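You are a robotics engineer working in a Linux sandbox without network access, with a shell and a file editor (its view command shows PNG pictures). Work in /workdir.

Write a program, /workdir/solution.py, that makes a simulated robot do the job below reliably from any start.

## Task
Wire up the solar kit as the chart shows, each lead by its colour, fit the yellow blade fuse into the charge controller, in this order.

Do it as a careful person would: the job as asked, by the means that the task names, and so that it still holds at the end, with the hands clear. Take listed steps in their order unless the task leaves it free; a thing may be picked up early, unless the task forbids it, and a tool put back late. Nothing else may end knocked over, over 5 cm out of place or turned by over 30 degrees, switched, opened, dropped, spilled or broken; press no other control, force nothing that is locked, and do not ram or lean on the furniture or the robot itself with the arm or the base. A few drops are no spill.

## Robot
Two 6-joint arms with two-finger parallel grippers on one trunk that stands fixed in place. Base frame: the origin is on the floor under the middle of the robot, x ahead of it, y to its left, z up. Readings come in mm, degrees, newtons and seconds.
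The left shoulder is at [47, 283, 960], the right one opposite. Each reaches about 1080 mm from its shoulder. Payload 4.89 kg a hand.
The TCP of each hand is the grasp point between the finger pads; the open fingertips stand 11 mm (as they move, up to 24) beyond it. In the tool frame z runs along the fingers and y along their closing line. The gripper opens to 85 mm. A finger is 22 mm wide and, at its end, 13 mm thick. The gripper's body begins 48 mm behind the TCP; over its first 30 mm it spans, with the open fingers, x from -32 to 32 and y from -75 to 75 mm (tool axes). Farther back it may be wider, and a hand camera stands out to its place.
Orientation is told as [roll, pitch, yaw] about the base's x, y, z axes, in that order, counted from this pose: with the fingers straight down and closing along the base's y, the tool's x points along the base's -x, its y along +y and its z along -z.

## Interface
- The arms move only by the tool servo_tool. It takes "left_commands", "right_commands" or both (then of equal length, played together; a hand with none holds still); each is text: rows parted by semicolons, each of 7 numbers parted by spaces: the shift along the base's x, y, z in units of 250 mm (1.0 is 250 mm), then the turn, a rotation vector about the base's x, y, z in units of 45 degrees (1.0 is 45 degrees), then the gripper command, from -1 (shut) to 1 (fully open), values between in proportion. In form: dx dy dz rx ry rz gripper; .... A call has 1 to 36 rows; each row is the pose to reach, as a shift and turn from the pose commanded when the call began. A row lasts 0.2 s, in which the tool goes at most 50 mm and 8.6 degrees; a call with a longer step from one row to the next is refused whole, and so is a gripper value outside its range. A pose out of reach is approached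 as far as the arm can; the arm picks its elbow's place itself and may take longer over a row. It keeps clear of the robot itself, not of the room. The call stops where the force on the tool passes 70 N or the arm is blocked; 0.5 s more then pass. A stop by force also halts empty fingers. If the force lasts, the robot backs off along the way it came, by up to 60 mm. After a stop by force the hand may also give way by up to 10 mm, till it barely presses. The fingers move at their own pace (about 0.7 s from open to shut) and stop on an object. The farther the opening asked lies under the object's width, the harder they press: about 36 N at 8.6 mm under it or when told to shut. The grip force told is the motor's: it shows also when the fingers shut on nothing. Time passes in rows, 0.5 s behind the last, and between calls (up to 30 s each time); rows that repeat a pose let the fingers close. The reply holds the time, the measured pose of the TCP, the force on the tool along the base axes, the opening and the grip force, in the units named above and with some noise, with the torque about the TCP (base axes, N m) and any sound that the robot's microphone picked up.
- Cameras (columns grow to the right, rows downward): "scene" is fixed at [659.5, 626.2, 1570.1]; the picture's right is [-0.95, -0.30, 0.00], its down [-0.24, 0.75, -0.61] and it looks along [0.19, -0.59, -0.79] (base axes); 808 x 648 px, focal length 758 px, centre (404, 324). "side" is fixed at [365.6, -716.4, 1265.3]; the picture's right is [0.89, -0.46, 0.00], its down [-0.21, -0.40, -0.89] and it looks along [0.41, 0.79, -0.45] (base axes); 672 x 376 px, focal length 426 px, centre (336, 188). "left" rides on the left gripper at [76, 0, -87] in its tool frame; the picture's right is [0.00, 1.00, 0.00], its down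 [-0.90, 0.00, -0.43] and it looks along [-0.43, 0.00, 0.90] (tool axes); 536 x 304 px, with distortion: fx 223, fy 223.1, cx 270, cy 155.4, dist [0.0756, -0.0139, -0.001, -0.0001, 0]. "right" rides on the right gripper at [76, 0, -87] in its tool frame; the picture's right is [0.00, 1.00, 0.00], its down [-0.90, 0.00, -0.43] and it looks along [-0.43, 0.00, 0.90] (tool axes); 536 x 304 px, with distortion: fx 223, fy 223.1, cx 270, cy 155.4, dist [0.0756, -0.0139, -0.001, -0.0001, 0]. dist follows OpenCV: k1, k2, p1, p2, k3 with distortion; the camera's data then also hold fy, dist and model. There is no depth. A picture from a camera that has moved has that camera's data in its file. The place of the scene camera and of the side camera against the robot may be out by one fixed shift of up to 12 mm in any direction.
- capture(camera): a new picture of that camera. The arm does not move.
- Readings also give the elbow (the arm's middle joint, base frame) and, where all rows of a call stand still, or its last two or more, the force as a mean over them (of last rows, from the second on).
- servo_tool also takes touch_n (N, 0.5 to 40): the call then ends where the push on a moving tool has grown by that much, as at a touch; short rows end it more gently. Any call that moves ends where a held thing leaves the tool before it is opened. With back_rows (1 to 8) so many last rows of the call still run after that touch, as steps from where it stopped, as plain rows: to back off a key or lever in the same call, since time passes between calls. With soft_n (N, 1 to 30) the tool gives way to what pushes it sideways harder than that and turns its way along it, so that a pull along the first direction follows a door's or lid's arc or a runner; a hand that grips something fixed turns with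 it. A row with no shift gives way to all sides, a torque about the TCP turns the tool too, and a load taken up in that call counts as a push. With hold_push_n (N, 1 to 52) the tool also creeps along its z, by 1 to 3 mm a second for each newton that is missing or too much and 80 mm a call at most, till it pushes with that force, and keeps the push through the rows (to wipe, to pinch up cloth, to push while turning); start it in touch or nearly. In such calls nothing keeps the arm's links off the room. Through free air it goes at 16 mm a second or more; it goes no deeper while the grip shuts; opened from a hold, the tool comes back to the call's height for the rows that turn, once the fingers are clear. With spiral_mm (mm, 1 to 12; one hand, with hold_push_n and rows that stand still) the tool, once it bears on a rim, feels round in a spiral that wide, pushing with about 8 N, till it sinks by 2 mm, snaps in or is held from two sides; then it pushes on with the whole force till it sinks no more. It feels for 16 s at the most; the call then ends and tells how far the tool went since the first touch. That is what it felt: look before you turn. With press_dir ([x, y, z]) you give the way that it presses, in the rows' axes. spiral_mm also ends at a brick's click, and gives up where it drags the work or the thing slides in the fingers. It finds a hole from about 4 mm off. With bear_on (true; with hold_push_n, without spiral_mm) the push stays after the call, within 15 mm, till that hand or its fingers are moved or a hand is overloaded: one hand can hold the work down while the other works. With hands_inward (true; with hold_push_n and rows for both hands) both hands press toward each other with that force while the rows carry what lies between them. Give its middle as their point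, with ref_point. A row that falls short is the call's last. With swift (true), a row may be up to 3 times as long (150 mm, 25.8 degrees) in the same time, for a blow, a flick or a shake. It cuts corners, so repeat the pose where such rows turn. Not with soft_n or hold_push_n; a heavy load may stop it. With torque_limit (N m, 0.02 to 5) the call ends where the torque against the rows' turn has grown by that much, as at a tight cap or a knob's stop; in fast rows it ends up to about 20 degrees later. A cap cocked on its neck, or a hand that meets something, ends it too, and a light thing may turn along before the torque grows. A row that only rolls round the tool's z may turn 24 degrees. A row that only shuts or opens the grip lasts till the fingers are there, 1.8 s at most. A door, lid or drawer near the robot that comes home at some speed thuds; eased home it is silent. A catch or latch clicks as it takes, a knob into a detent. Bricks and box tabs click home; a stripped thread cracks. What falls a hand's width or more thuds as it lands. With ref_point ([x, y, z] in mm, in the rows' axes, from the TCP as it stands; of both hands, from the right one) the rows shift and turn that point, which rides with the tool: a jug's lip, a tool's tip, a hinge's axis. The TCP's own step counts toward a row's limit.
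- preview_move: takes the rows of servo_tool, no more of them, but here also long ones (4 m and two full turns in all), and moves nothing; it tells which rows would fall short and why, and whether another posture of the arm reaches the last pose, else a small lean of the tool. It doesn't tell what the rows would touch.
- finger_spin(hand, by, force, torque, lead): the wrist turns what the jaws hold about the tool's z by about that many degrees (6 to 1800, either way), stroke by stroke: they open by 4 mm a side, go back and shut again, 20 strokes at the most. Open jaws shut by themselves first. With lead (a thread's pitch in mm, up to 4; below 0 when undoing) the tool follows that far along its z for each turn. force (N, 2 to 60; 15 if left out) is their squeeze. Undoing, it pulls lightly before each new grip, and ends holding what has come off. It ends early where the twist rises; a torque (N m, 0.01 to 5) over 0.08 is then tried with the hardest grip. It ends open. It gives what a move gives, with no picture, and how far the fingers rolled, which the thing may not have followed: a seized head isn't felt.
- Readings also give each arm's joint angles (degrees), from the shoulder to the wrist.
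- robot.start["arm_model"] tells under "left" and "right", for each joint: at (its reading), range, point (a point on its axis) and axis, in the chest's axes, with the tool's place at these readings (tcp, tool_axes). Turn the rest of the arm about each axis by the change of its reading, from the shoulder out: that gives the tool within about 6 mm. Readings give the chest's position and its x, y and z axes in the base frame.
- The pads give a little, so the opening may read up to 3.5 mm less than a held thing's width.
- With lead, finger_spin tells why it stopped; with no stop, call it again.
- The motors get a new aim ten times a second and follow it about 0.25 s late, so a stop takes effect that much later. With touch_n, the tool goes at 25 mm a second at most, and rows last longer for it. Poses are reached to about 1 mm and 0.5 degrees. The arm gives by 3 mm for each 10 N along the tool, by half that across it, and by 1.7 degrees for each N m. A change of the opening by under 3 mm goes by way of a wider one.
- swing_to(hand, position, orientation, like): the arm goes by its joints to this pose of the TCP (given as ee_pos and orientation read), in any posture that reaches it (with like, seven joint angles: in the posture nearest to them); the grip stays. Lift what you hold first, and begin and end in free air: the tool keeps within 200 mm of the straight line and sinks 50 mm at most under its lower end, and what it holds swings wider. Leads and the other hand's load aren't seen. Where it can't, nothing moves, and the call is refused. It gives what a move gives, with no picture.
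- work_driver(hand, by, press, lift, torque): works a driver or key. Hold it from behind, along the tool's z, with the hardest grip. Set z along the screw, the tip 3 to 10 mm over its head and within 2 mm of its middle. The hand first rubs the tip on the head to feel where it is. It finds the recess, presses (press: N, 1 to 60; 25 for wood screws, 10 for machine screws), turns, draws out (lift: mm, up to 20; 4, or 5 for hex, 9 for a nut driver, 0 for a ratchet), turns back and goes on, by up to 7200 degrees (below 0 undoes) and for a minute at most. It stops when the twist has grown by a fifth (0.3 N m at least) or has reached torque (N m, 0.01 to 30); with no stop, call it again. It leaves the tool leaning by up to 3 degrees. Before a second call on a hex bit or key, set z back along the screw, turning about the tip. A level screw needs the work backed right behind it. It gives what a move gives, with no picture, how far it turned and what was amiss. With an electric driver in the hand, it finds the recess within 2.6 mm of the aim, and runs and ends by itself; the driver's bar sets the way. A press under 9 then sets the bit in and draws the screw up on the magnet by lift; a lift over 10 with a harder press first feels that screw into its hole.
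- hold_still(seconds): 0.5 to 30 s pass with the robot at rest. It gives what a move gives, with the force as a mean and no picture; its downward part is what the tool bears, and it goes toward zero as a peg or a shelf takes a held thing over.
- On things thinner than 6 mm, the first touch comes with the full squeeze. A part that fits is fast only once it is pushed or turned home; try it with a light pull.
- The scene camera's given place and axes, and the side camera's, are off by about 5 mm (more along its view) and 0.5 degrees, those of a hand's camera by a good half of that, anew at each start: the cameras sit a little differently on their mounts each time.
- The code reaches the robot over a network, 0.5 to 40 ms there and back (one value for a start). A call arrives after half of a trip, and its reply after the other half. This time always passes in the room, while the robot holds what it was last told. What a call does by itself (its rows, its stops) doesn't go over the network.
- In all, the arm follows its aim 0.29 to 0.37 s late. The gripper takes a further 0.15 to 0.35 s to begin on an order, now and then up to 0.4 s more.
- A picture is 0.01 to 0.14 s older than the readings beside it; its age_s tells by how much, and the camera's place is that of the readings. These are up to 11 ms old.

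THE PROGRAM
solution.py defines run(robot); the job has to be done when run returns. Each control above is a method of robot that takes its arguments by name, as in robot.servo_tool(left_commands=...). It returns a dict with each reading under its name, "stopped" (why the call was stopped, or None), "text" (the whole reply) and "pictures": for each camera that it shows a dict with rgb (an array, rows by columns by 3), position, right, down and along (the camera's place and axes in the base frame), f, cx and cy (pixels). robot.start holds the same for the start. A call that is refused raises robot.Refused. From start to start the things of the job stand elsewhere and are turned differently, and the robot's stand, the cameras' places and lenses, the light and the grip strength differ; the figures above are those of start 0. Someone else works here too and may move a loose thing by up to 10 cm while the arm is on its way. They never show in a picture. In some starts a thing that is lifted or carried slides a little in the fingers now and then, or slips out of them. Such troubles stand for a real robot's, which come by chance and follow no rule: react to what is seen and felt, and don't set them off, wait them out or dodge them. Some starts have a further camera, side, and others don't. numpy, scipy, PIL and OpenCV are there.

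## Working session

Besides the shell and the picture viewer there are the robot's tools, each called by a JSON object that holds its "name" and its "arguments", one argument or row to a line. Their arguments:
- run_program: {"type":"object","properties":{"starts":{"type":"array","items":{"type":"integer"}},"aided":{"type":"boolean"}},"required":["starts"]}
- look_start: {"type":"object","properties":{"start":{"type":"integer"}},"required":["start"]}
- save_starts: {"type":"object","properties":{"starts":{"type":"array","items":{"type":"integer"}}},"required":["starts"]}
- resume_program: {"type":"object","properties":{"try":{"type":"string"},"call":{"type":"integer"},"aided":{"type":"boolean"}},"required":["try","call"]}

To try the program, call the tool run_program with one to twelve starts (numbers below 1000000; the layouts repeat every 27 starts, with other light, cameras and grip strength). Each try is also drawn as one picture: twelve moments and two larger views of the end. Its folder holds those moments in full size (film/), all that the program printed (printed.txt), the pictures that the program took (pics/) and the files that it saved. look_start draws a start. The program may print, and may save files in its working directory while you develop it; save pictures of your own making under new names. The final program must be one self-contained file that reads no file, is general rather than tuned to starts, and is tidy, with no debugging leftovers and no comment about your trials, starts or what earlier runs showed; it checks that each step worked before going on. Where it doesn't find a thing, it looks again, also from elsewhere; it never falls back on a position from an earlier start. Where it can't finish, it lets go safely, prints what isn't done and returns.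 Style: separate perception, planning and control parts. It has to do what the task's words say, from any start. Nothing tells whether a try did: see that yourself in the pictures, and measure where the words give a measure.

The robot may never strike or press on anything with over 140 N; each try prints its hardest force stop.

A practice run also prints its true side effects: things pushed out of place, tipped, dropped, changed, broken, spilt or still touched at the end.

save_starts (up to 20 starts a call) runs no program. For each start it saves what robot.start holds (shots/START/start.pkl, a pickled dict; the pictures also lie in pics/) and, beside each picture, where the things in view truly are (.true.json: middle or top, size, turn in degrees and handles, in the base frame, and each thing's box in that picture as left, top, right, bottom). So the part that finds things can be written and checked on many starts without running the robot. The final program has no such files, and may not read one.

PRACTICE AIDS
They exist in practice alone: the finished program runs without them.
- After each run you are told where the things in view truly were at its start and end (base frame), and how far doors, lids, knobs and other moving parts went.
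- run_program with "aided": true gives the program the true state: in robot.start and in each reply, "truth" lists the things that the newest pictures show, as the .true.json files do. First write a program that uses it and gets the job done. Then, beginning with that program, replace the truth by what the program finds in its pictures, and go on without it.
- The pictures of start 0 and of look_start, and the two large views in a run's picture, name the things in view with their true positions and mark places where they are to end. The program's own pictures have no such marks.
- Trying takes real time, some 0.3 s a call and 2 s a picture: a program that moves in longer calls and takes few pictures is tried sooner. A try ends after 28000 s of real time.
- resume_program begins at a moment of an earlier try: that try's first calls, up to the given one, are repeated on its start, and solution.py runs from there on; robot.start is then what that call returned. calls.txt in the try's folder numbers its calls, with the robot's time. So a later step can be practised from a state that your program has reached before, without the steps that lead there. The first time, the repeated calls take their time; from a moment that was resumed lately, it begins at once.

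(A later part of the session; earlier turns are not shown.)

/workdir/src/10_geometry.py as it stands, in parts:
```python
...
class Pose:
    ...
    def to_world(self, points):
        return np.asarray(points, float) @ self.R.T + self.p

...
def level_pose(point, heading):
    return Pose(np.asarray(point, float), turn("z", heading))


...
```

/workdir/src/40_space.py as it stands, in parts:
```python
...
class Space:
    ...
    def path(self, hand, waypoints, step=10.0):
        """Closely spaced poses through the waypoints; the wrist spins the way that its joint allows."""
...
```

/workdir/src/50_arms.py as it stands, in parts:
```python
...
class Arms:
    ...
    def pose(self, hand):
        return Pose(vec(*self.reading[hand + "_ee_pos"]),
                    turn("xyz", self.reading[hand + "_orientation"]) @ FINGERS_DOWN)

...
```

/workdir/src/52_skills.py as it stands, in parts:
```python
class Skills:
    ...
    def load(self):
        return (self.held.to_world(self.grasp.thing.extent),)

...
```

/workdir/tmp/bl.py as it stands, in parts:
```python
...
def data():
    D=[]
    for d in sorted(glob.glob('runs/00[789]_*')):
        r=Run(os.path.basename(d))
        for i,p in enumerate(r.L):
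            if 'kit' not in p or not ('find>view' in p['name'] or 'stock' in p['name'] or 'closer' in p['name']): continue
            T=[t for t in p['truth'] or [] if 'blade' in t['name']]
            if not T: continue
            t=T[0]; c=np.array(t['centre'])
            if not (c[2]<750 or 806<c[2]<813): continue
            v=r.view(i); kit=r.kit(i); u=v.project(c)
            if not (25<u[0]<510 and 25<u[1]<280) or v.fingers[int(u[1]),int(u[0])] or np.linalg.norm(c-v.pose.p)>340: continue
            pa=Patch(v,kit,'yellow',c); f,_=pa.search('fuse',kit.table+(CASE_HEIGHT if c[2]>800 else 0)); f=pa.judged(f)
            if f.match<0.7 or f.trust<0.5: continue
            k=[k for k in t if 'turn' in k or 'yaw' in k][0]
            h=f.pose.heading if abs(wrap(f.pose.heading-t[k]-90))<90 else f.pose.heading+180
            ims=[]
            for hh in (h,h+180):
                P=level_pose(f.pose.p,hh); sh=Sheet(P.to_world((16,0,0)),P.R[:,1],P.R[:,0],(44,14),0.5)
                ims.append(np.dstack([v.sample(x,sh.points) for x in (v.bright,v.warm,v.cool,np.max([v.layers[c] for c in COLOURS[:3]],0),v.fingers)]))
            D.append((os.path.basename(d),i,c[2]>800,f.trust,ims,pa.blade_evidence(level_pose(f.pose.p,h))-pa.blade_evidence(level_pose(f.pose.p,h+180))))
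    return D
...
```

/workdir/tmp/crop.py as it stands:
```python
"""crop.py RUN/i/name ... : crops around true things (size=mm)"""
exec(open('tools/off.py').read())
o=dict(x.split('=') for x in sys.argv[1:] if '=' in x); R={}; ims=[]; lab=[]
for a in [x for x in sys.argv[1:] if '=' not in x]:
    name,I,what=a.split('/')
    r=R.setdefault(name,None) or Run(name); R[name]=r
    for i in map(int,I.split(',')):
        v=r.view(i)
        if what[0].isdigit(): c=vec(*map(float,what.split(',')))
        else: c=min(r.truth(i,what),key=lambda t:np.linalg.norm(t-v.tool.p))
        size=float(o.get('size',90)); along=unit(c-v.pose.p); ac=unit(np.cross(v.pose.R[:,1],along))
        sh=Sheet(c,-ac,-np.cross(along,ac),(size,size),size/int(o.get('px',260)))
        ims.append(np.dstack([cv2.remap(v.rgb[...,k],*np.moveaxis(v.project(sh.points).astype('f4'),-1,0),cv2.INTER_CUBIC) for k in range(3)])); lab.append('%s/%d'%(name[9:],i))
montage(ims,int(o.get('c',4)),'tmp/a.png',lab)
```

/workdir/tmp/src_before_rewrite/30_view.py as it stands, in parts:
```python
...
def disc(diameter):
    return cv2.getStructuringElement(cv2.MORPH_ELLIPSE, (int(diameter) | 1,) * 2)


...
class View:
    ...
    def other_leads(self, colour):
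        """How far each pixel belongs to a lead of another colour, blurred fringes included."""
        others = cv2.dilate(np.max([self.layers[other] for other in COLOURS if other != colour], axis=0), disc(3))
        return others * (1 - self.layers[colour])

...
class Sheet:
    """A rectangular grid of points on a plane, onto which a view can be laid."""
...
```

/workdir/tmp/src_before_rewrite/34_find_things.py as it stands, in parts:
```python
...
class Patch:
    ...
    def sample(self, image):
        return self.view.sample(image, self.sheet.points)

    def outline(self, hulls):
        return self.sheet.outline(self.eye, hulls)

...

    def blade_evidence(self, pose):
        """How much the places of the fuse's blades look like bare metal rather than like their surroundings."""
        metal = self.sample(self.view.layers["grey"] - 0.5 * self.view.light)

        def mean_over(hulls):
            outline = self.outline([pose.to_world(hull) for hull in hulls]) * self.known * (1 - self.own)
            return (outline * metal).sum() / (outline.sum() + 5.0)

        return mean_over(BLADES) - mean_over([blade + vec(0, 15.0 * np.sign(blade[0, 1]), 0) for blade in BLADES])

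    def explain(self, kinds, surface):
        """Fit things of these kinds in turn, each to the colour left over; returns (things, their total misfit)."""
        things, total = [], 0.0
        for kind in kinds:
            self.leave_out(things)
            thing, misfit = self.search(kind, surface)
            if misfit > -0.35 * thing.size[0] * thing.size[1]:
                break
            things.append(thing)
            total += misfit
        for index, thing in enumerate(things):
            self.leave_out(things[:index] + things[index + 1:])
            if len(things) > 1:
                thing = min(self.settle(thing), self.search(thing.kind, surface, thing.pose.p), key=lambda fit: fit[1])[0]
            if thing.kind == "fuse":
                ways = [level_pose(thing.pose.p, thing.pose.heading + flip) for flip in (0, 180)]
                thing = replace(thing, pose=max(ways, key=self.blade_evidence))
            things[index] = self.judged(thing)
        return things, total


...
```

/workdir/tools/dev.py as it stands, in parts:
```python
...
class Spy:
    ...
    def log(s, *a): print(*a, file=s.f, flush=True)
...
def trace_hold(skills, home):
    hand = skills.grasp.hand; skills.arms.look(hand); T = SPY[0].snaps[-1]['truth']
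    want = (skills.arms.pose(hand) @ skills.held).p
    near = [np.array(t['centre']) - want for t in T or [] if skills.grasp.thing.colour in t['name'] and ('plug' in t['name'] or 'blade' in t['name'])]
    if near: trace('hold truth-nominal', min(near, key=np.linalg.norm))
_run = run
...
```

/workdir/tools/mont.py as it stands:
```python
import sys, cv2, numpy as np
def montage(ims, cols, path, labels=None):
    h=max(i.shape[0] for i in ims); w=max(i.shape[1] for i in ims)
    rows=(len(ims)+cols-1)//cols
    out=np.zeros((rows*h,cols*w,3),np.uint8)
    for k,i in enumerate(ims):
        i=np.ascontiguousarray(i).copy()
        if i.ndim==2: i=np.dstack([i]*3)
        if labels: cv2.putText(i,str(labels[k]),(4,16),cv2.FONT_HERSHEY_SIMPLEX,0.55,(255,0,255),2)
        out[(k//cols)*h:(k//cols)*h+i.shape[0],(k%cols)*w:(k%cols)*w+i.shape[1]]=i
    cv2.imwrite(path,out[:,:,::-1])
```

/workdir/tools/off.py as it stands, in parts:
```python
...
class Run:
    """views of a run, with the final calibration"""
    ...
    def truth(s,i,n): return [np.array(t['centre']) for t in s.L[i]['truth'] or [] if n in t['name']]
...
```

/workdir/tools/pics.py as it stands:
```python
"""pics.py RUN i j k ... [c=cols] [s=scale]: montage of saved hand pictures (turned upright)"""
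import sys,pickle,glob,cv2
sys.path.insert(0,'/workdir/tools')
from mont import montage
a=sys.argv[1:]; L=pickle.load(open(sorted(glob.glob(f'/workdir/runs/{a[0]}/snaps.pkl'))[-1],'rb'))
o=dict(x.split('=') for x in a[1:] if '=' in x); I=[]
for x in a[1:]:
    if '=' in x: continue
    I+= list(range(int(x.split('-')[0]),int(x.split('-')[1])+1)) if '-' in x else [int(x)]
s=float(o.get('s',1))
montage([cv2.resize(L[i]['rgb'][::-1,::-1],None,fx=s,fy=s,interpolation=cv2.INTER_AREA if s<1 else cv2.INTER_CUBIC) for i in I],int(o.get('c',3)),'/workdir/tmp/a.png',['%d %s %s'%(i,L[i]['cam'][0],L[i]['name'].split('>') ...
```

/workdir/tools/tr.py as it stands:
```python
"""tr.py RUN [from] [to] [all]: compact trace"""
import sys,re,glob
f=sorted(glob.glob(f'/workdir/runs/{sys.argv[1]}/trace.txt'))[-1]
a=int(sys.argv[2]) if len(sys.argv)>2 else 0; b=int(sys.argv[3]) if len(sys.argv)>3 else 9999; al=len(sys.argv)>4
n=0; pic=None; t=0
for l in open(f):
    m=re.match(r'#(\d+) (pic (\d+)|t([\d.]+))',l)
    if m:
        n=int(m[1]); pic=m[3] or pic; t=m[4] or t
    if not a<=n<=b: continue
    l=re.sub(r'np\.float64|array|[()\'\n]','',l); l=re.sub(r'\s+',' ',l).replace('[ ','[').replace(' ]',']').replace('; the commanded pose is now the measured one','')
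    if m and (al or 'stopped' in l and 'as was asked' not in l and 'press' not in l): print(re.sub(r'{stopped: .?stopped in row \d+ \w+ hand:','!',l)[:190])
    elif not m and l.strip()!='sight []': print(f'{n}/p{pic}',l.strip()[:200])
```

{"name": "run_program", "arguments": {
  "starts": [15,11],
  "aided": true
}}

```text
start 15: the program ran to its end; ended at 327 s after 152 calls; force stops 0; side effects: so yellow lead a is still touched; picture: runs/011_start15/film.png
truly, at the start (base frame, mm): yellow kit lead middle [637.0, -254.0, 743.0]; yellow barrel plug middle [613.0, -93.0, 747.0], turned 91.0 degrees; yellow barrel plug middle [657.0, -93.0, 747.0], turned 76.0 degrees; red kit lead middle [766.0, -308.0, 743.0]; red barrel plug middle [769.0, -146.0, 747.0], turned 109.0 degrees; red barrel plug middle [812.0, -152.0, 747.0], turned 58.0 degrees; white kit lead middle [568.0, 243.0, 733.0]; white barrel plug middle [633.0, 96.0, 747.0], turned -121.0 degrees; white barrel plug middle [670.0, 119.0, 747.0], turned -153.0 degrees; blue kit lead middle [700.0, 190.0, 743.0]; blue barrel plug middle [767.0, 43.0, 747.0], turned 139.0 degrees; blue barrel plug middle [804.0, 66.0, 747.0], turned 119.0 degrees; yellow blade fuse middle [844.0, -44.0, 744.0], turned -176.0 degrees; charge controller middle [941.0, 0.0, 779.0], turned -90.0 degrees; fuse rest middle [683.0, 0.0, 748.0], turned -112.0 degrees
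truly, at the end (base frame, mm): yellow kit lead middle [657.0, -2.0, 746.0]; yellow barrel plug middle [842.0, 25.0, 773.0], turned 2.0 degrees; yellow barrel plug middle [773.0, -88.0, 747.0], turned 86.0 degrees; red kit lead middle [766.0, -308.0, 743.0]; red barrel plug middle [769.0, -146.0, 747.0], turned 109.0 degrees; red barrel plug middle [812.0, -152.0, 747.0], turned 58.0 degrees; white kit lead middle [568.0, 243.0, 733.0]; white barrel plug middle [633.0, 96.0, 747.0], turned -121.0 degrees; white barrel plug middle [670.0, 119.0, 747.0], turned -153.0 degrees; blue kit lead middle [700.0, 190.0, 743.0]; blue barrel plug middle [767.0, 43.0, 747.0], turned -172.0 degrees; blue barrel plug middle [804.0, 66.0, 747.0], turned 119.0 degrees; yellow blade fuse middle [844.0, -44.0, 744.0], turned -176.0 degrees; charge controller middle [941.0, 0.0, 779.0], turned -90.0 degrees; fuse rest middle [683.0, 0.0, 748.0], turned -112.0 degrees; wiring chart middle [1173.0, -22.0, 873.0], turned -84.0 degrees
Setback: end
real 326 s, sim 327 s, 35 pics

start 11: the program ran to its end; ended at 333 s after 152 calls; force stops 0; side effects: so yellow lead a is still touched; picture: runs/011_start11/film.png
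truly, at the start (base frame, mm): yellow kit lead middle [610.0, -265.0, 743.0]; yellow barrel plug middle [656.0, -110.0, 747.0], turned 15.0 degrees; yellow barrel plug middle [696.0, -128.0, 747.0], turned 12.0 degrees; red kit lead middle [740.0, -215.0, 743.0]; red barrel plug middle [723.0, -51.0, 747.0], turned 105.0 degrees; red barrel plug middle [764.0, -65.0, 747.0], turned 49.0 degrees; white kit lead middle [626.0, 317.0, 743.0]; white barrel plug middle [637.0, 155.0, 747.0], turned 109.0 degrees; white barrel plug middle [680.0, 164.0, 747.0], turned 96.0 degrees; blue kit lead middle [777.0, 328.0, 743.0]; blue barrel plug middle [800.0, 168.0, 747.0], turned 123.0 degrees; blue barrel plug middle [843.0, 180.0, 747.0], turned 103.0 degrees; yellow blade fuse middle [732.0, 33.0, 744.0], turned -68.0 degrees; charge controller middle [941.0, 50.0, 779.0], turned -90.0 degrees; fuse rest middle [661.0, 41.0, 748.0], turned -95.0 degrees
truly, at the end (base frame, mm): yellow kit lead middle [642.0, -36.0, 749.0]; yellow barrel plug middle [842.0, 74.0, 771.0], turned -2.0 degrees; yellow barrel plug middle [697.0, -128.0, 747.0], turned 157.0 degrees; red kit lead middle [740.0, -215.0, 743.0]; red barrel plug middle [723.0, -51.0, 747.0], turned 116.0 degrees; red barrel plug middle [764.0, -65.0, 747.0], turned 49.0 degrees; white kit lead middle [626.0, 317.0, 743.0]; white barrel plug middle [637.0, 155.0, 747.0], turned 109.0 degrees; white barrel plug middle [680.0, 164.0, 747.0], turned 96.0 degrees; blue kit lead middle [777.0, 328.0, 743.0]; blue barrel plug middle [800.0, 168.0, 747.0], turned 123.0 degrees; blue barrel plug middle [843.0, 180.0, 747.0], turned 103.0 degrees; yellow blade fuse middle [732.0, 33.0, 744.0], turned -68.0 degrees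; charge controller middle [941.0, 50.0, 779.0], turned -90.0 degrees; fuse rest middle [661.0, 41.0, 748.0], turned -95.0 degrees; wiring chart middle [1134.0, -25.0, 873.0], turned -95.0 degrees
Setback: end
real 335 s, sim 334 s, 35 pics
```

```bash
cd /workdir && for s in 15 11; do grep -v "^#" runs/011_start$s/trace.txt | sed -n '/TRIAL/,$p' | sed 's/  */ /g; s/truth-nominal//; s/\[ /[/g' | awk '/pull/{match($0,/F \[[^]]*\]/); printf " p%s", substr($0,RSTART+2,6); next} /TRIAL/{printf "\n"} {printf "%s |",$0}'; echo; done
```

```text
 TRIAL 0 0 0 | hold  [0.1 -0.5 0.6] | push [0.3 -0.6 -0.3] pitch -25 F [-1.2 -0.4 -1.2] snap t148 | p[6.6 - p[7.8 - p[0. -1
 TRIAL 0 1.5 0 | hold  [0.8 0.1 0. ] | push [0.5 -0.3 -0.1] pitch -25 F [-0.4 -3.2 0.1] snap t164 | p[8. -3 p[7.5 - p[0.2 -
 TRIAL 0 0 2.5 | hold  [0.6 -0. 0.1] | push [0.4 -0.3 0.7] pitch -24 F [-1.5 0.2 0.9] snap t179 | p[8.1 1 p[4.1 0 p[-0.3 
 TRIAL 0 -3 -1 | hold  [-0.3 0.6 0. ] | push [0.6 -0.6 0.2] pitch -24 F [-1.5 0.5 -0.5] snap t195 | p[6.2 0 p[8.4 1 p[0.6 1
 TRIAL 6 0 0 | hold  [-0.1 -0.5 0.1] | push [-3. -0.5 2.7] pitch -19 F [-0.1 -1.4 1. ] t208 | wiggle [0.4 -0.6 -2.5] pitch -33 F [-18.6 -5.4 4.9] snap t210 | p[-10.2 p[0. -2 p[6.9 0
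 TRIAL 10 0 0 | hold  [-0.3 0.1 0.5] | push [-4.1 -0.3 4.2] pitch -15 F [0.6 -0.1 -0.3] t225 | wiggle [0.5 -0.3 -1.3] pitch -29 F [-13.4 -6.3 0.6] snap t227 | p[-2.6  p[4.6 - p[8.5 -
 TRIAL 15 0 0 | hold  [0.3 -0.1 -0.2] | push [-4.3 -0.4 6.2] pitch -10 F [-0.2 -0.7 -1.2] t242 | wiggle [0.5 -0.3 0.4] pitch -24 F [-7.9 -3.6 -1.9] snap t244 | p[-1.8  p[5.7 0 p[7.8 -
 TRIAL 22 0 0 | hold  [0.3 -0.3 -0.4] | push [-4.1 -0.2 9.4] pitch -2 F [-0.4 -1.5 0.2] t259 | spiral [-2.6 -2.5 11.9] pitch -2 F [-3.8 6.6 -3.4] t277 | p[0.7 7 p[-0.6  p[0.3 -
 TRIAL -8 0 0 | hold  [-0.3 0.3 -1.2] | push [-8.2 0.7 -3.2] pitch -33 F [-1.3 -0.1 0. ] t292 | spiral [1.4 -0.6 0.7] pitch -32 F [-0.9 -0.4 -0.2] snap t298 | p[5.6 0 p[8.3 2 p[0.1 -
 TRIAL -14 0 0 | hold  [0.1 -0.3 -0.9] | push [-7.7 -0.3 -5.6] pitch -39 F [-2.4 -0.1 -0.2] t313 | spiral [0.5 -0.6 -1.7] pitch -37 F [-2.1 0. -1.3] snap t320 | p[6. 0. p[12.1  p[-0.3  SETBACK end |

 TRIAL 0 0 0 | hold  [1.5 -0.2 0.6] | push [-0.2 0.2 -0.5] pitch -25 F [-0.7 0.2 -1.7] snap t139 | p[5.9 2 p[8.5 4 p[-1.3 
 TRIAL 0 1.5 0 | hold  [1.3 0.2 0.4] | push [-0.3 0.4 -0.4] pitch -25 F [-1.3 -0.2 -0.7] snap t155 | p[8.2 1 p[8.6 2 p[0.1 1
 TRIAL 0 0 2.5 | hold  [1.2 0.3 0.6] | push [-0.3 0.4 -0. ] pitch -24 F [-0.8 0.8 -2.9] snap t169 | p[8.1 2 p[7.7 3 p[0. 2.
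 TRIAL 0 -3 -1 | hold  [1.4 0.4 0.1] | push [-0.4 0.3 -0.1] pitch -25 F [-1.7 1.9 1.3] snap t184 | p[8.6 7 p[7.6 7 p[0.1 7
 TRIAL 6 0 0 | hold  [1.3 -0.4 0.5] | push [-3.2 0.4 2.3] pitch -19 F [3.1 -0.4 -0.2] t199 | wiggle [-0.6 0.4 -3.1] pitch -33 F [-16.9 -1.4 2. ] snap t201 | p[-9.3  p[-0.9  p[10.4 
 TRIAL 10 0 0 | hold  [1. -0.3 0.2] | push [-4.5 0.4 4.2] pitch -15 F [-0.9 2.8 1.6] t216 | wiggle [-0.5 0.5 -1.5] pitch -29 F [-10.1 1.1 2. ] snap t217 | p[-3.4  p[6.2 5 p[10.1 
 TRIAL 15 0 0 | hold  [1.5 -0.2 0.4] | push [-5.4 0.4 6.5] pitch -10 F [-1.7 0. 0.2] t232 | spiral [-5. 0.6 6.6] pitch -9 F [-14.2 -2.5 -1.8] t250 | p[-5.5  p[3.5 0 p[-0.3 
 TRIAL 22 0 0 | hold  [0.6 -0.2 -0.6] | push [-8.4 -0.7 8.2] pitch -3 F [-0.2 0. -0.6] t264 | spiral [-6.8 -1.6 8.1] pitch -3 F [-1.9 1.4 -0.1] t276 | p[-0.1  p[-0.2  p[0.7 -
 TRIAL -8 0 0 | hold  [1.6 -0.3 0.2] | push [-2.5 0.5 -2.7] pitch -32 F [3.5 1.3 1.1] t292 | wiggle [-1.5 0.3 -7.4] pitch -47 F [-16.8 -1.3 1.1] snap t294 | p[-10.3 p[-1.2  p[8.7 4
 TRIAL -14 0 0 | hold  [1.4 -0.1 -0.1] | push [-4.6 0.2 -4.5] pitch -39 F [1. 0.5 1.7] t308 | spiral [-1.1 0.2 -3. ] pitch -36 F [-1.1 0.9 1.2] snap t326 | p[7.5 1 p[12.3  p[0.1 - SETBACK end |
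```

```bash
cd /workdir && python3 tools/tr.py 009_start13 322 340 all | cut -c1-200; python3 tools/tr.py 009_start9 420 441 | cut -c1-200; cat > tmp/bl2.py <<'E'
import pickle,numpy as np,cv2
D=pickle.load(open('/workdir/tmp/bl.pkl','rb'))
def ev(im,mode):
    rows=im[6:22]  # x 12..20
    w=1-np.maximum(cv2.dilate(rows[...,3],np.ones((5,5))),rows[...,4])
    y=(np.arange(im.shape[1])-(im.shape[1]-1)/2)*0.5
    if mode==0:
        g=np.abs(rows[:,4:,:3]-rows[:,:-4,:3]).sum(2)*w[:,2:-2]
        m=np.abs(y[2:-2])<13
        return g[:,m].mean()
    prof=(rows[...,:3]*w[...,None]).sum(0)/(w.sum(0)[:,None]+1e-3)
    if mode==1:
        b=np.abs(np.abs(y)-7.7)<2.5; gp=np.abs(y)<2; o=(np.abs(y)>13)&(np.abs(y)<16)
        return np.abs(prof[b].mean(0)-0.5*prof[gp].mean(0)-0.5*prof[o].mean(0)).sum()
    if mode==2:
        ww=w.mean(0); m=(np.abs(y)<15)
        g=np.abs(prof[4:]-prof[:-4]).sum(1)*np.minimum(ww[4:],ww[:-4])
        return g[m[2:-2]].mean()
for mode in range(3):
    R=np.array([[ev(d[4][0],mode),ev(d[4][1],mode)] for d in D]); r=R[:,0]/R[:,1]
    print(mode,'wrong',[(D[i][0][4:],D[i][1],round(r[i],2)) for i in np.flatnonzero(r<1)],np.round(np.sort(np.maximum(r,1/r))[:10],2))
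E
python3 tmp/bl2.py
```

```text
#322 t853.1 fit_fuse>_carry_out>pinch>settle>move L [886.3, 134.3, 844.1] [0, 55, -140] F [-0.7, 0.5, 1.1] o 41.2 g0 
#323 t855.8 fit_fuse>_carry_out>pinch>probe L [900.9, 147.2, 829.6] [0, 55, -140] F [0.6, -0.3, -0.5] o 41.2 g0 
#324 t857.7 fit_fuse>_carry_out>pinch>grip L [900.9, 147.2, 829.6] [0, 55, -140] F [0.0, -0.7, 0.4] o 29.3 g28 
#325 t860.0 fit_fuse>_carry_out>lift>move L [858.1, 111.5, 868.2] [0, 55, -140] F [0.3, 0.8, 0.0] o 29.3 g28 
#326 pic 83 left fit_fuse>_carry_out>lift
326/p83 trapped 0.00 own 0.97
#327 t865.7 fit_fuse>_carry_out>fit_fuse>carry>travel L [905.6, 98.5, 887.9] [0, -35, 0] F [0.4, 1.3, 1.2] o 29.3 g28 
#328 t867.7 fit_fuse>_carry_out>fit_fuse>_insert>settle>move L [905.0, 98.7, 861.0] [0, -35, 0] F [-0.2, -0.6, 0.0] o 29.3 g28 
#329 t869.0 fit_fuse>_carry_out>fit_fuse>_insert>settle>move L [905.3, 99.8, 861.0] [0, -35, 1] F [-0.4, 0.8, 0.4] o 29.3 g28 
#330 pic 84 left fit_fuse>_carry_out>fit_fuse>_insert>trace_hold
330/p84 hold truth-nominal [0.2 0. -5.1]
#331 t871.2 fit_fuse>_carry_out>fit_fuse>_insert>probe L [905.7, 99.4, 853.0] [0, -35, 0] F [-0.4, 0.3, 0.3] o 29.3 g28 ! the force on the tool changed by as much as was asked; the commanded
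331/p84 touch at [0.1 -0.1 9.9]
#332 t876.2 fit_fuse>_carry_out>fit_fuse>_insert>press L [903.7, 99.6, 837.8] [0, -44, 0] F [-0.1, -0.2, 2.2] o 29.3 g28 ! it sank and bears again, or is held from two sides, the left tool w
332/p84 spiral to [-1.9 0.1 -5.3] snap
#333 t877.8 fit_fuse>_carry_out>fit_fuse>let_go>grip L [904.5, 99.0, 837.1] [0, -44, 0] F [-0.3, 0.1, -0.4] o 40.9 g0 
#334 t879.7 fit_fuse>_carry_out>fit_fuse>let_go>move L [856.3, 98.7, 886.2] [0, -44, 0] F [0.0, -0.7, -0.3] o 40.9 g0 
#335 t883.0 view>travel L [764.3, 300.0, 967.9] [0, 0, 0] F [0.4, -0.4, -0.4] o 40.9 g0 
#336 pic 85 left view
#337 t887.6 view>travel L [528.9, 549.8, 1080.0] [0, 0, 0] F [0.3, -0.4, 0.7] o 40.9 g0 
#337 t887.6 view>travel R [763.4, -101.1, 969.6] [0, 0, 0] F [0.3, 0.3, -0.5] o 28.0 g0 
#338 pic 86 right view
#339 t889.0 withdraw>travel L [528.9, 549.8, 1080.1] [0, 0, 0] F [-0.7, -0.8, -0.3] o 40.9 g0 
#340 t892.9 withdraw>travel R [529.8, -548.4, 1081.5] [0, 0, 0] F [0.2, 0.3, 0.1] o 28.0 g0 
420/p114 sight [yellow fuse, [912.6, 157.5, 810.1], 38, 0.91, 1.21]
420/p114 plan yellow fuse [912.6 157.5 810.1] fit, fuse, 4, left, 180, 0, -55, 0, -4, 12, 0.8, None
422/p115 refit [0. 0. 0.] m0.90 t1.21
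428/p116 trapped 0.00 own 0.97
431/p117 hold truth-nominal [0.4 -0.2 -2.9]
432/p117 touch at [0.1 -0.3 8.3]
433/p117 spiral to [-1.9 -0.7 -1.5] snap
0 wrong [('start15', 25, np.float32(0.75)), ('start15', 28, np.float32(0.51)), ('start17', 24, np.float32(0.18)), ('start17', 28, np.float32(0.41)), ('start15', 25, np.float32(0.92)), ('start15', 28, np.float32(0.37)), ('start17', 24, np.float32(0.19)), ('start17', 26, np.float32(0.57)), ('start17', 53, np.float32(0.83)), ('start17', 55, np.float32(0.82)), ('start17', 85, np.float32(0.06)), ('start17', 86, np.float32(0.31)), ('start17', 100, np.float32(0.36)), ('start17', 105, np.float32(0.05)), ('start17', 106, np.float32(0.35)), ('start17', 122, np.float32(0.05)), ('start17', 123, np.float32(0.39)), ('start17', 139, np.float32(0.06)), ('start17', 140, np.float32(0.35)), ('start17', 177, np.float32(0.55)), ('start17', 179, np.float32(0.19)), ('start17', 181, np.float32(0.37)), ('start17', 184, np.float32(0.41)), ('start5', 122, np.float32(0.2)), ('start5', 124, np.float32(0.3)), ('start5', 126, np.float32(0.35)), ('start11', 102, np.float32(0.95)), ('start15', 45, np.float32(0.67)), ('start15', 47, np.float32(0.39)), ('start15', 51, np.float32(0.2)), ('start9', 99, np.float32(0.97))] [1.03 1.05 1.08 1.08 1.19 1.2  1.22 1.27 1.33 1.48]
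1 wrong [('start15', 25, np.float32(0.08)), ('start17', 24, np.float32(0.09)), ('start5', 25, np.float32(0.84)), ('start15', 25, np.float32(0.09)), ('start17', 24, np.float32(0.06)), ('start17', 26, np.float32(0.82)), ('start17', 53, np.float32(0.11)), ('start17', 55, np.float32(0.08)), ('start17', 85, np.float32(0.06)), ('start17', 86, np.float32(0.16)), ('start17', 100, np.float32(0.07)), ('start17', 105, np.float32(0.02)), ('start17', 106, np.float32(0.05)), ('start17', 122, np.float32(0.07)), ('start17', 123, np.float32(0.11)), ('start17', 139, np.float32(0.06)), ('start17', 140, np.float32(0.11)), ('start17', 179, np.float32(0.41)), ('start17', 181, np.float32(0.51)), ('start17', 193, np.float32(0.31)), ('start5', 24, np.float32(0.21)), ('start5', 122, np.float32(0.23)), ('start5', 124, np.float32(0.19)), ('start9', 72, np.float32(0.15))] [1.01 1.06 1.11 1.12 1.19 1.22 1.28 1.31 1.43 1.66]
2 wrong [('start15', 28, np.float32(0.51)), ('start17', 24, np.float32(0.15)), ('start17', 28, np.float32(0.35)), ('start15', 28, np.float32(0.37)), ('start17', 24, np.float32(0.16)), ('start17', 26, np.float32(0.61)), ('start17', 53, np.float32(0.83)), ('start17', 55, np.float32(0.78)), ('start17', 85, np.float32(0.06)), ('start17', 86, np.float32(0.32)), ('start17', 100, np.float32(0.47)), ('start17', 105, np.float32(0.04)), ('start17', 106, np.float32(0.43)), ('start17', 122, np.float32(0.05)), ('start17', 123, np.float32(0.42)), ('start17', 139, np.float32(0.05)), ('start17', 140, np.float32(0.37)), ('start17', 177, np.float32(0.56)), ('start17', 179, np.float32(0.17)), ('start17', 181, np.float32(0.29)), ('start17', 184, np.float32(0.51)), ('start5', 122, np.float32(0.23)), ('start5', 124, np.float32(0.25)), ('start5', 126, np.float32(0.33)), ('start15', 45, np.float32(0.78)),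 ('start15', 47, np.float32(0.35)), ('start15', 51, np.float32(0.24))] [1.09 1.09 1.11 1.15 1.18 1.2  1.27 1.28 1.4  1.44]
```

```bash
cd /workdir && sed -i "s/if abs(wrap(f.pose.heading-t\[k\]-90))<90 else/if (c-f.pose.p)@f.pose.R[:,0]>0 else/" tmp/bl.py && python3 tmp/bl.py && python3 tmp/bl2.py && python3 - <<'E'
import pickle,numpy as np,cv2,sys
sys.path.insert(0,'/workdir/tools')
from mont import montage
D=pickle.load(open('/workdir/tmp/bl.pkl','rb'))
ims=[]
for d in D:
    a=np.vstack([d[4][0][::-1,:,0],np.full((3,89),3.0),d[4][1][:,:,0]]); a=np.clip((a-a.min()*0-3.6)/(5.6-3.6),0,1)*255
    ims.append(cv2.resize(np.dstack([a]*3).astype('u1'),None,fx=1.2,fy=1.2))
montage(ims,10,'/workdir/tmp/a.png',[str(i) for i in range(len(D))])
E
```

```text
80 60 old wrong [('007_start15', 24), ('007_start15', 25), ('007_start15', 28), ('008_start13', 101), ('008_start15', 25), ('008_start15', 28), ('008_start17', 53), ('008_start17', 73), ('008_start17', 177), ('008_start17', 195), ('008_start5', 30), ('008_start5', 110), ('009_start15', 45), ('009_start15', 47), ('009_start15', 51), ('009_start15', 74), ('009_start9', 72), ('009_start9', 99)]
0 wrong [('start15', 25, np.float32(0.75)), ('start15', 28, np.float32(0.51)), ('start15', 25, np.float32(0.92)), ('start15', 28, np.float32(0.37)), ('start17', 73, np.float32(0.79)), ('start17', 184, np.float32(0.41)), ('start11', 102, np.float32(0.95)), ('start15', 45, np.float32(0.67)), ('start15', 47, np.float32(0.39)), ('start15', 51, np.float32(0.2)), ('start9', 99, np.float32(0.97))] [1.03 1.05 1.08 1.08 1.19 1.2  1.22 1.27 1.33 1.48]
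1 wrong [('start15', 25, np.float32(0.08)), ('start17', 28, np.float32(0.89)), ('start5', 25, np.float32(0.84)), ('start15', 25, np.float32(0.09)), ('start17', 73, np.float32(0.78)), ('start17', 177, np.float32(0.9)), ('start17', 193, np.float32(0.31)), ('start5', 24, np.float32(0.21)), ('start5', 126, np.float32(0.7)), ('start9', 72, np.float32(0.15))] [1.01 1.06 1.11 1.12 1.19 1.22 1.28 1.31 1.43 1.66]
2 wrong [('start15', 28, np.float32(0.51)), ('start15', 28, np.float32(0.37)), ('start17', 73, np.float32(0.92)), ('start17', 184, np.float32(0.51)), ('start15', 45, np.float32(0.78)), ('start15', 47, np.float32(0.35)), ('start15', 51, np.float32(0.24))] [1.09 1.09 1.11 1.15 1.18 1.2  1.27 1.28 1.4  1.44]
```

View /workdir/tmp/a.png

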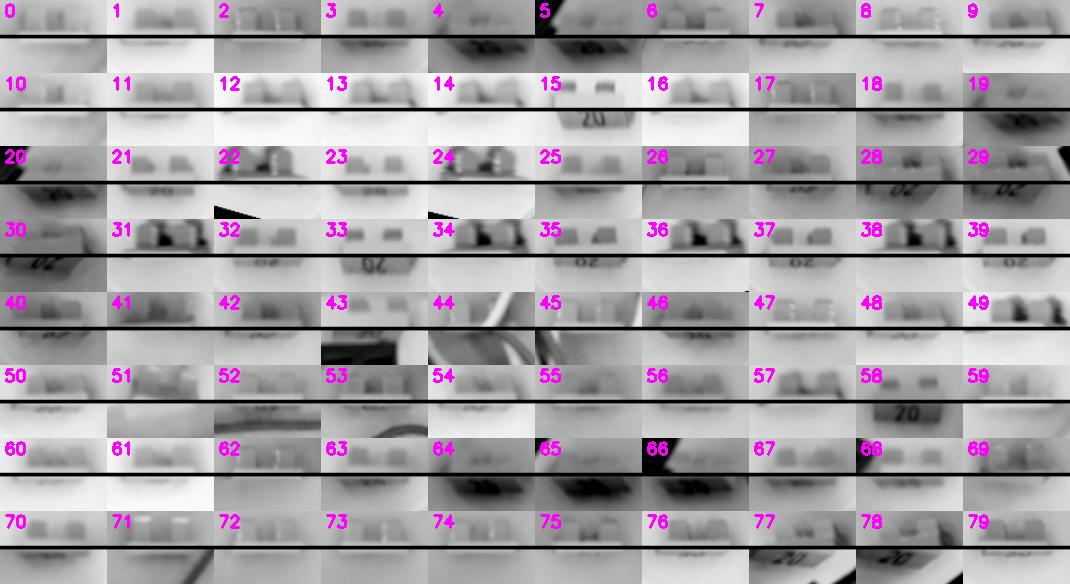

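```bash
cd /workdir && python3 - <<'E'
p='src/34_find_things.py'; s=open(p).read()
a=s.index('    def blade_evidence'); b=s.index('    def explain')
s=s[:a]+'''    def blade_evidence(self, fuse):
        """How clearly two stripes stand out from their surroundings on the side of the fuse that its x points to."""
        view = self.view
        strip = Sheet(fuse.pose.to_world((16, 0, 0)), fuse.pose.R[:, 1], fuse.pose.R[:, 0], (32, 8), 0.5)
        hidden = np.maximum(strip.outline(self.eye, fuse.hulls), view.sample(view.fingers, strip.points, 1.0))
        hidden = np.maximum(hidden, view.sample(view.other_leads("white"), strip.points))
        weight = 1 - cv2.dilate(hidden, disc(3))
        image = np.dstack([view.sample(channel, strip.points) for channel in (view.bright, view.warm, view.cool)])
        profile = (image * weight[..., None]).sum(axis=0) / (weight.sum(axis=0)[:, None] + 1e-3)
        steps = np.abs(profile[4:] - profile[:-4]).sum(axis=1) * np.minimum(weight[:, 4:], weight[:, :-4]).mean(axis=0)
        return min(half.mean() for half in np.array_split(np.minimum(steps, 0.2), 2))

'''+s[b:]
s=s.replace('''                ways = [level_pose(thing.pose.p, thing.pose.heading + flip) for flip in (0, 180)]
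                thing = replace(thing, pose=max(ways, key=self.blade_evidence))
''','''                flipped = replace(thing, pose=level_pose(thing.pose.p, thing.pose.heading + 180))
                thing = max(thing, flipped, key=self.blade_evidence)
''')
open(p,'w').write(s)
s=open('tmp/bl.py').read()
s=s.replace("pa.blade_evidence(level_pose(f.pose.p,h))-pa.blade_evidence(level_pose(f.pose.p,h+180))","np.log(pa.blade_evidence(replace(f,pose=level_pose(f.pose.p,h)))/pa.blade_evidence(replace(f,pose=level_pose(f.pose.p,h+180))))")
s+="print([(i,round(d[3],1),round(float(np.exp(d[5])),2)) for i,d in sorted(enumerate(D),key=lambda x:x[1][5])[:20]])\n"
open('tmp/bl.py','w').write(s)
E
python3 tmp/bl.py
```

```text
80 60 old wrong [('007_start15', 28), ('008_start15', 28), ('009_start11', 102), ('009_start15', 45), ('009_start15', 47), ('009_start15', 51)]
[(66, 0.6, 0.0), (58, 0.7, 0.0), (20, 0.8, 0.07), (5, 0.7, 0.07), (65, 0.7, 0.18), (64, 0.7, 0.44), (4, 0.7, 1.2), (27, 1.1, 1.29), (40, 1.1, 1.44), (28, 0.9, 1.48), (46, 1.1, 1.48), (67, 1.0, 1.56), (30, 0.7, 1.75), (19, 0.7, 1.86), (43, 0.6, 2.0), (29, 0.9, 2.12), (70, 1.0, 2.24), (3, 1.1, 2.32), (63, 1.0, 2.37), (18, 1.1, 2.45)]/workdir/tmp/bl.py:23: RuntimeWarning: divide by zero encountered in log
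  D.append((os.path.basename(d),i,c[2]>800,f.trust,ims,np.log(pa.blade_evidence(replace(f,pose=level_pose(f.pose.p,h)))/pa.blade_evidence(replace(f,pose=level_pose(f.pose.p,h+180))))))
```

```bash
cd /workdir && python3 tools/tr.py 009_start9 100 | grep -v "touch at\|refit \[0. 0. 0.\] m0.[89]\|trapped 0.0" | cut -c1-170 | head -90
```

```text
103/p34 sight [white plug, [639.3, 231.5, 746.9], -91, 0.9, 1.42, white plug, [682.5, 233.4, 746.9], -85, 0.88, 1.27]
103/p34 plan white plug [639.3 231.5 746.9] fit, plug, 0, left, 0, 0, 25, 0, -2, 14, 1.5, None
115/p37 hold truth-nominal [1.1 -0.4 0.6]
117/p37 spiral to [0.7 -1.3 1.1] snap
121/p38 sight [white plug, [718.1, 230.2, 746.9], -25, 0.85, 1.2]
121/p38 plan white plug [718.1 230.2 746.9] fit, plug, 1, left, 0, 0, 25, 0, -2, 14, 1.5, None
123/p39 refit [0. 0. 0.] m0.79 t1.04
126/p39 touch short 7.4
127/p39 SETBACK the fingers met something above the white plug
129/p40 sight [white plug, [720.9, 219.1, 746.9], 45, 0.85, 1.33]
129/p40 plan white plug [720.9 219.1 746.9] fit, plug, 14, left, 0, 0, 25, 0, -2, 14, 1.5, None
131/p41 refit [0. 0. 0.] m0.65 t1.05
142/p43 hold truth-nominal [0.9 -0.1 -0.4]
144/p43 spiral to [0.3 -1.8 0.2] snap
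148/p44 sight [blue plug, [779. , 267.1, 746.9], -75, 0.88, 1.16, blue plug, [735.8, 261.8, 746.9], -81, 0.86, 1.01]
148/p44 plan blue plug [779. 267.1 746.9] carry, plug, 15, left, 0, 0, 15, 0, 0, 14, 1.5, [804.8, 192.1, 746.9], 0
162/p47 sight [blue plug, [811.4, 189. , 746.9], -25, 0.89, 1.14, blue plug, [750.2, 253.4, 746.9], -36, 0.82, 1.27]
162/p47 plan blue plug [811.4 189. 746.9] fit, plug, 3, right, 0, 12, 25, 0, -2, 14, 1.5, None
174/p50 hold truth-nominal [-0.8 -0.1 0.2]
176/p50 spiral to [1.3 -0.8 0.5] snap
180/p51 sight [blue plug, [774.3, 269.7, 746.9], 138, 0.84, 0.91]
180/p51 plan blue plug [774.3 269.7 746.9] fit, plug, 14, left, 0, 0, 15, 0, -2, 14, 4.6, None
182/p52 refit [0. 0. 0.] m0.38 t0.66
182/p52 SETBACK the blue plug is no longer where it was
184/p53 sight [blue plug, [773.4, 269.4, 746.9], 134, 0.83, 0.94]
184/p53 plan blue plug [773.4 269.4 746.9] carry, plug, 19, left, 270, 0, 25, 0, -1, 12, 7.6, [804.8, 194.5, 746.9], 34
186/p54 refit [0. 0. 0.] m0.56 t0.91
189/p54 touch short 1.2
200/p56 sight [blue plug, [809.3, 234.4, 746.9], 71, 0.83, 0.87]
202/p57 sight [blue plug, [808.1, 232.7, 746.9], 74, 0.78, 0.7]
202/p57 plan blue plug [808.1 232.7 746.9] slide, lead, 24, left, 0, 0, 0, 0, 0, 14, 0.0, [785.4, 150.6, 741.9], 74
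206/p57 touch short 2.3
207/p57 SETBACK the fingers met something above the blue lead
209/p58 sight [blue plug, [803.2, 236.4, 746.9], 76, 0.8, 0.92]
209/p58 plan blue plug [803.2 236.4 746.9] carry, plug, 21, left, 270, 0, 25, 0, -4, 12, 6.2, [804.9, 186.4, 746.9], 0
211/p59 refit [0. 0. 0.] m0.57 t0.76
217/p59 SETBACK the fingers shut to 4.9 mm on the blue plug
219/p60 sight [blue plug, [814.6, 242.6, 746.9], 75, 0.75, 0.69]
221/p61 sight [blue plug, [814.7, 242.5, 746.9], 74, 0.78, 0.74]
221/p61 plan blue plug [814.7 242.5 746.9] carry, plug, 19, left, 270, 0, 25, 0, -1, 12, 7.6, [804.8, 192.5, 746.9], 0
223/p62 refit [0. 0. 0.] m0.54 t0.51
223/p62 SETBACK the blue plug is no longer where it was
225/p63 sight [blue plug, [814.8, 242.5, 746.9], 75, 0.77, 0.74]
227/p64 sight [blue plug, [814.8, 242.6, 746.9], 75, 0.77, 0.73]
227/p64 plan blue plug [814.8 242.6 746.9] slide, lead, 24, left, 180, 0, 0, 0, 0, 14, 0.0, [793.6, 160.1, 741.9], 75
230/p64 touch short 0.1
237/p65 sight [blue plug, [806. , 202.3, 746.9], 78, 0.88, 1.33]
237/p65 plan blue plug [806. 202.3 746.9] fit, plug, 0, left, 0, 0, 25, 0, -2, 14, 1.5, None
239/p66 refit [0. 0. 0.] m0.55 t1.06
248/p68 hold truth-nominal [-0.2 -0.3 4.8]
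250/p68 spiral to [-3.1 -1.3 4.4] None
251/p68 press to [-2.3 -1.5 5.3] None
256/p70 hold truth-nominal [-0.4 0.4 4.2]
258/p70 spiral to [-1. -0.5 6.9] None
259/p70 press to [-0.5 -0.8 7.4] None
262/p71 SETBACK the blue plug would not go into its socket
269/p72 sight [blue plug, [778.7, 179.9, 746.9], 2, 0.89, 1.37]
269/p72 plan blue plug [778.7 179.9 746.9] fit, plug, 2, left, 0, 0, 25, 0, -2, 14, 1.5, None
282/p75 hold truth-nominal [-0.5 -0.5 2.3]
284/p75 spiral to [-0.2 0.5 5.6] None
285/p75 press to [0.3 0.1 6.3] None
290/p77 hold truth-nominal [0.3 -0.4 1.7]
292/p77 spiral to [0.3 -0.4 5.5] None
293/p77 press to [0.8 -0.7 6.2] None
296/p78 SETBACK the blue plug would not go into its socket
305/p79 sight [red plug, [783.2, -79.2, 746.9], 116, 0.89, 1.37, red plug, [823. , -60.2, 746.9], 116, 0.89, 1.19]
305/p79 plan red plug [783.2 -79.2 746.9] carry, plug, 15, right, 0, 0, 30, 0, 0, 14, 1.5, [705. , -54.2, 746.9], 16
320/p82 sight [red plug, [708.7, -51. , 746.9], 55, 0.92, 1.47, red plug, [824.1, -60.1, 746.9], 101, 0.89, 0.85]
320/p82 plan red plug [708.7 -51. 746.9] fit, plug, 0, left, 0, 0, 25, 0, -2, 14, 1.5, None
334/p85 hold truth-nominal [0.4 0.1 0.2]
336/p85 spiral to [1.2 -1.6 -0.2] snap
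340/p86 sight [red plug, [830. , -59.4, 746.9], -4, 0.89, 1.34]
340/p86 plan red plug [830. -59.4 746.9] fit, plug, 0, right, 0, 0, 25, 0, -2, 14, 1.5, None
353/p89 hold truth-nominal [-0.1 0.2 0.2]
355/p89 spiral to [1.3 -0.4 1.1] snap
360/p90 sight [fuse rest, [722.3, 128.1, 747.9], 42, 0.96, 1.38]
360/p90 rest off by 28 11
383/p101 sight [blue plug, [666.5, 114.8, 746.9], 52, 0.86, 1.0]
383/p101 plan blue plug [666.5 114.8 746.9] fit, plug, 0, left, 0, 0, 25, 0, -2, 14, 1.5, None
395/p104 hold truth-nominal [-0.5 0.6 1.5]
397/p104 spiral to [2.4 -1. -1.] snap
401/p105 sight [fuse rest, [722.3, 128.3, 747.9], 42, 0.96, 1.35]
401/p105 rest off by 28 10
420/p114 sight [yellow fuse, [912.6, 157.5, 810.1], 38, 0.91, 1.21]
420/p114 plan yellow fuse [912.6 157.5 810.1] fit, fuse, 4, left, 180, 0, -55, 0, -4, 12, 0.8, None
431/p117 hold truth-nominal [0.4 -0.2 -2.9]
433/p117 spiral to [-1.9 -0.7 -1.5] snap
```

```bash
cd /workdir && python3 tmp/crop.py "009_start9/38,39,40,41/white barrel" "009_start9/51,52,53,57,58,60,65,66/blue barrel" "009_start11/138,141,144/blue barrel" size=130; python3 tools/tr.py 009_start13 200 300 | grep -v "touch at\|refit \[0. 0. 0.\] m0.[89]\|trapped 0.0" | cut -c1-170
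```

```text
211/p56 hold truth-nominal [0.4 -0.4 -0.]
213/p56 spiral to [1. 0.4 1.3] snap
218/p57 sight [red plug, [779.1, -45.9, 747.], 89, 0.88, 1.31, red plug, [823. , -46.4, 747.], 89, 0.87, 1.14]
218/p57 plan red plug [779.1 -45.9 747.] fit, plug, 8, left, 0, 0, 25, -10, -2, 14, 1.5, None
232/p60 hold truth-nominal [1.3 -0.1 -0.4]
234/p60 spiral to [1.3 0.5 1.7] snap
238/p61 sight [red plug, [856.8, -42.4, 747.], -16, 0.88, 1.17]
238/p61 plan red plug [856.8 -42.4 747.] fit, plug, 0, right, 0, 0, 25, 0, -2, 14, 1.5, None
246/p63 trapped 0.16 own 0.70
249/p63 SETBACK another lead was caught with the red plug
251/p64 sight [red plug, [855.4, -42.1, 747.], -24, 0.87, 1.08]
251/p64 plan red plug [855.4 -42.1 747.] fit, plug, 19, right, 0, 0, 25, 0, -2, 14, 4.6, None
259/p66 trapped 0.17 own 0.70
262/p66 SETBACK another lead was caught with the red plug
264/p67 sight [red plug, [854.5, -42.2, 747.], -30, 0.84, 0.91]
264/p67 plan red plug [854.5 -42.2 747.] slide, lead, 24, right, 0, 0, 0, 0, 0, 14, 0.0, [767.8, -24.3, 742.], -34
268/p67 touch short 3.7
269/p67 SETBACK the fingers met something above the red lead
271/p68 sight [red plug, [856.1, -45.2, 747.], -30, 0.84, 0.89]
273/p69 sight [red plug, [855.7, -45. , 747.], -30, 0.84, 0.89]
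273/p69 plan red plug [855.7 -45. 747.] slide, lead, 25, right, 0, 0, 0, 0, 0, 14, 0.0, [755.5, -17.4, 742.], -34
276/p69 touch short 0.2
283/p70 sight [red plug, [801.6, -47.3, 747.], -31, 0.88, 1.31]
283/p70 plan red plug [801.6 -47.3 747.] fit, plug, 0, right, 0, 0, 25, 0, -2, 14, 1.5, None
296/p73 hold truth-nominal [0.4 -0.5 0.8]
298/p73 spiral to [1.8 1. 1.5] snap
```

View /workdir/tmp/a.png

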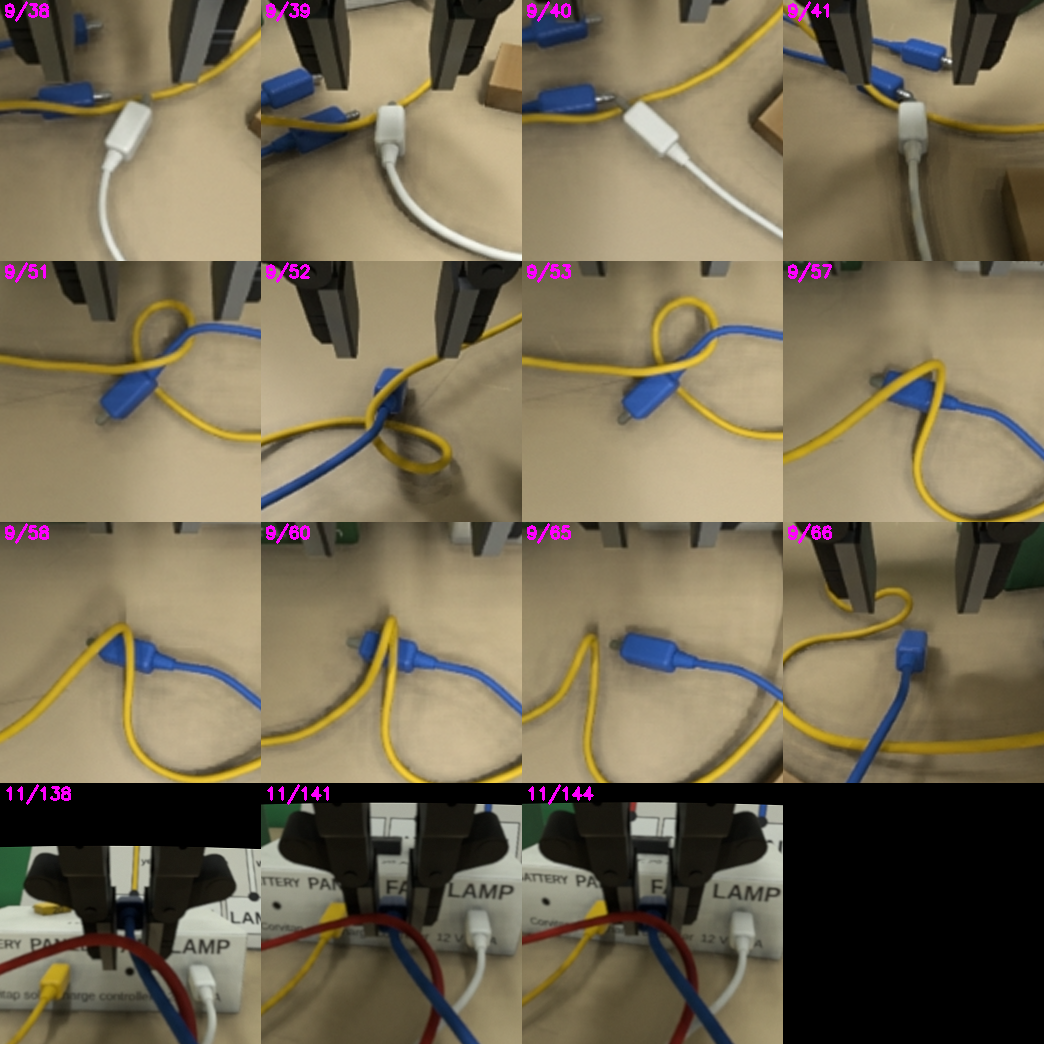

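```bash
cd /workdir && python3 - <<'E'
exec(open('tools/off.py').read())
r=Run('009_start11'); last=None
for i in range(60,140):
    T=[t for t in r.truth(i,'blue barrel') if t[1]>-200]
    if T and (last is None or np.linalg.norm(T[0]-last)>1.5): last=T[0]; print(i,r.L[i]['n'],r.L[i]['name'],T)
E
python3 tools/pics.py 009_start11 62 66 84 91 92 101 102 136 137 c=3 s=0.66
```

```text
60 226 _carry_out>lift [array([767.,  13., 801.])]
61 231 _carry_out>plug_in>_insert>trace_hold [array([847.,  25., 775.])]
62 238 find>view [array([865.,  24., 776.])]
138 541 _carry_out>lift [array([828.,  24., 829.])]
139 546 find>view [array([848.,  31., 751.])]
```

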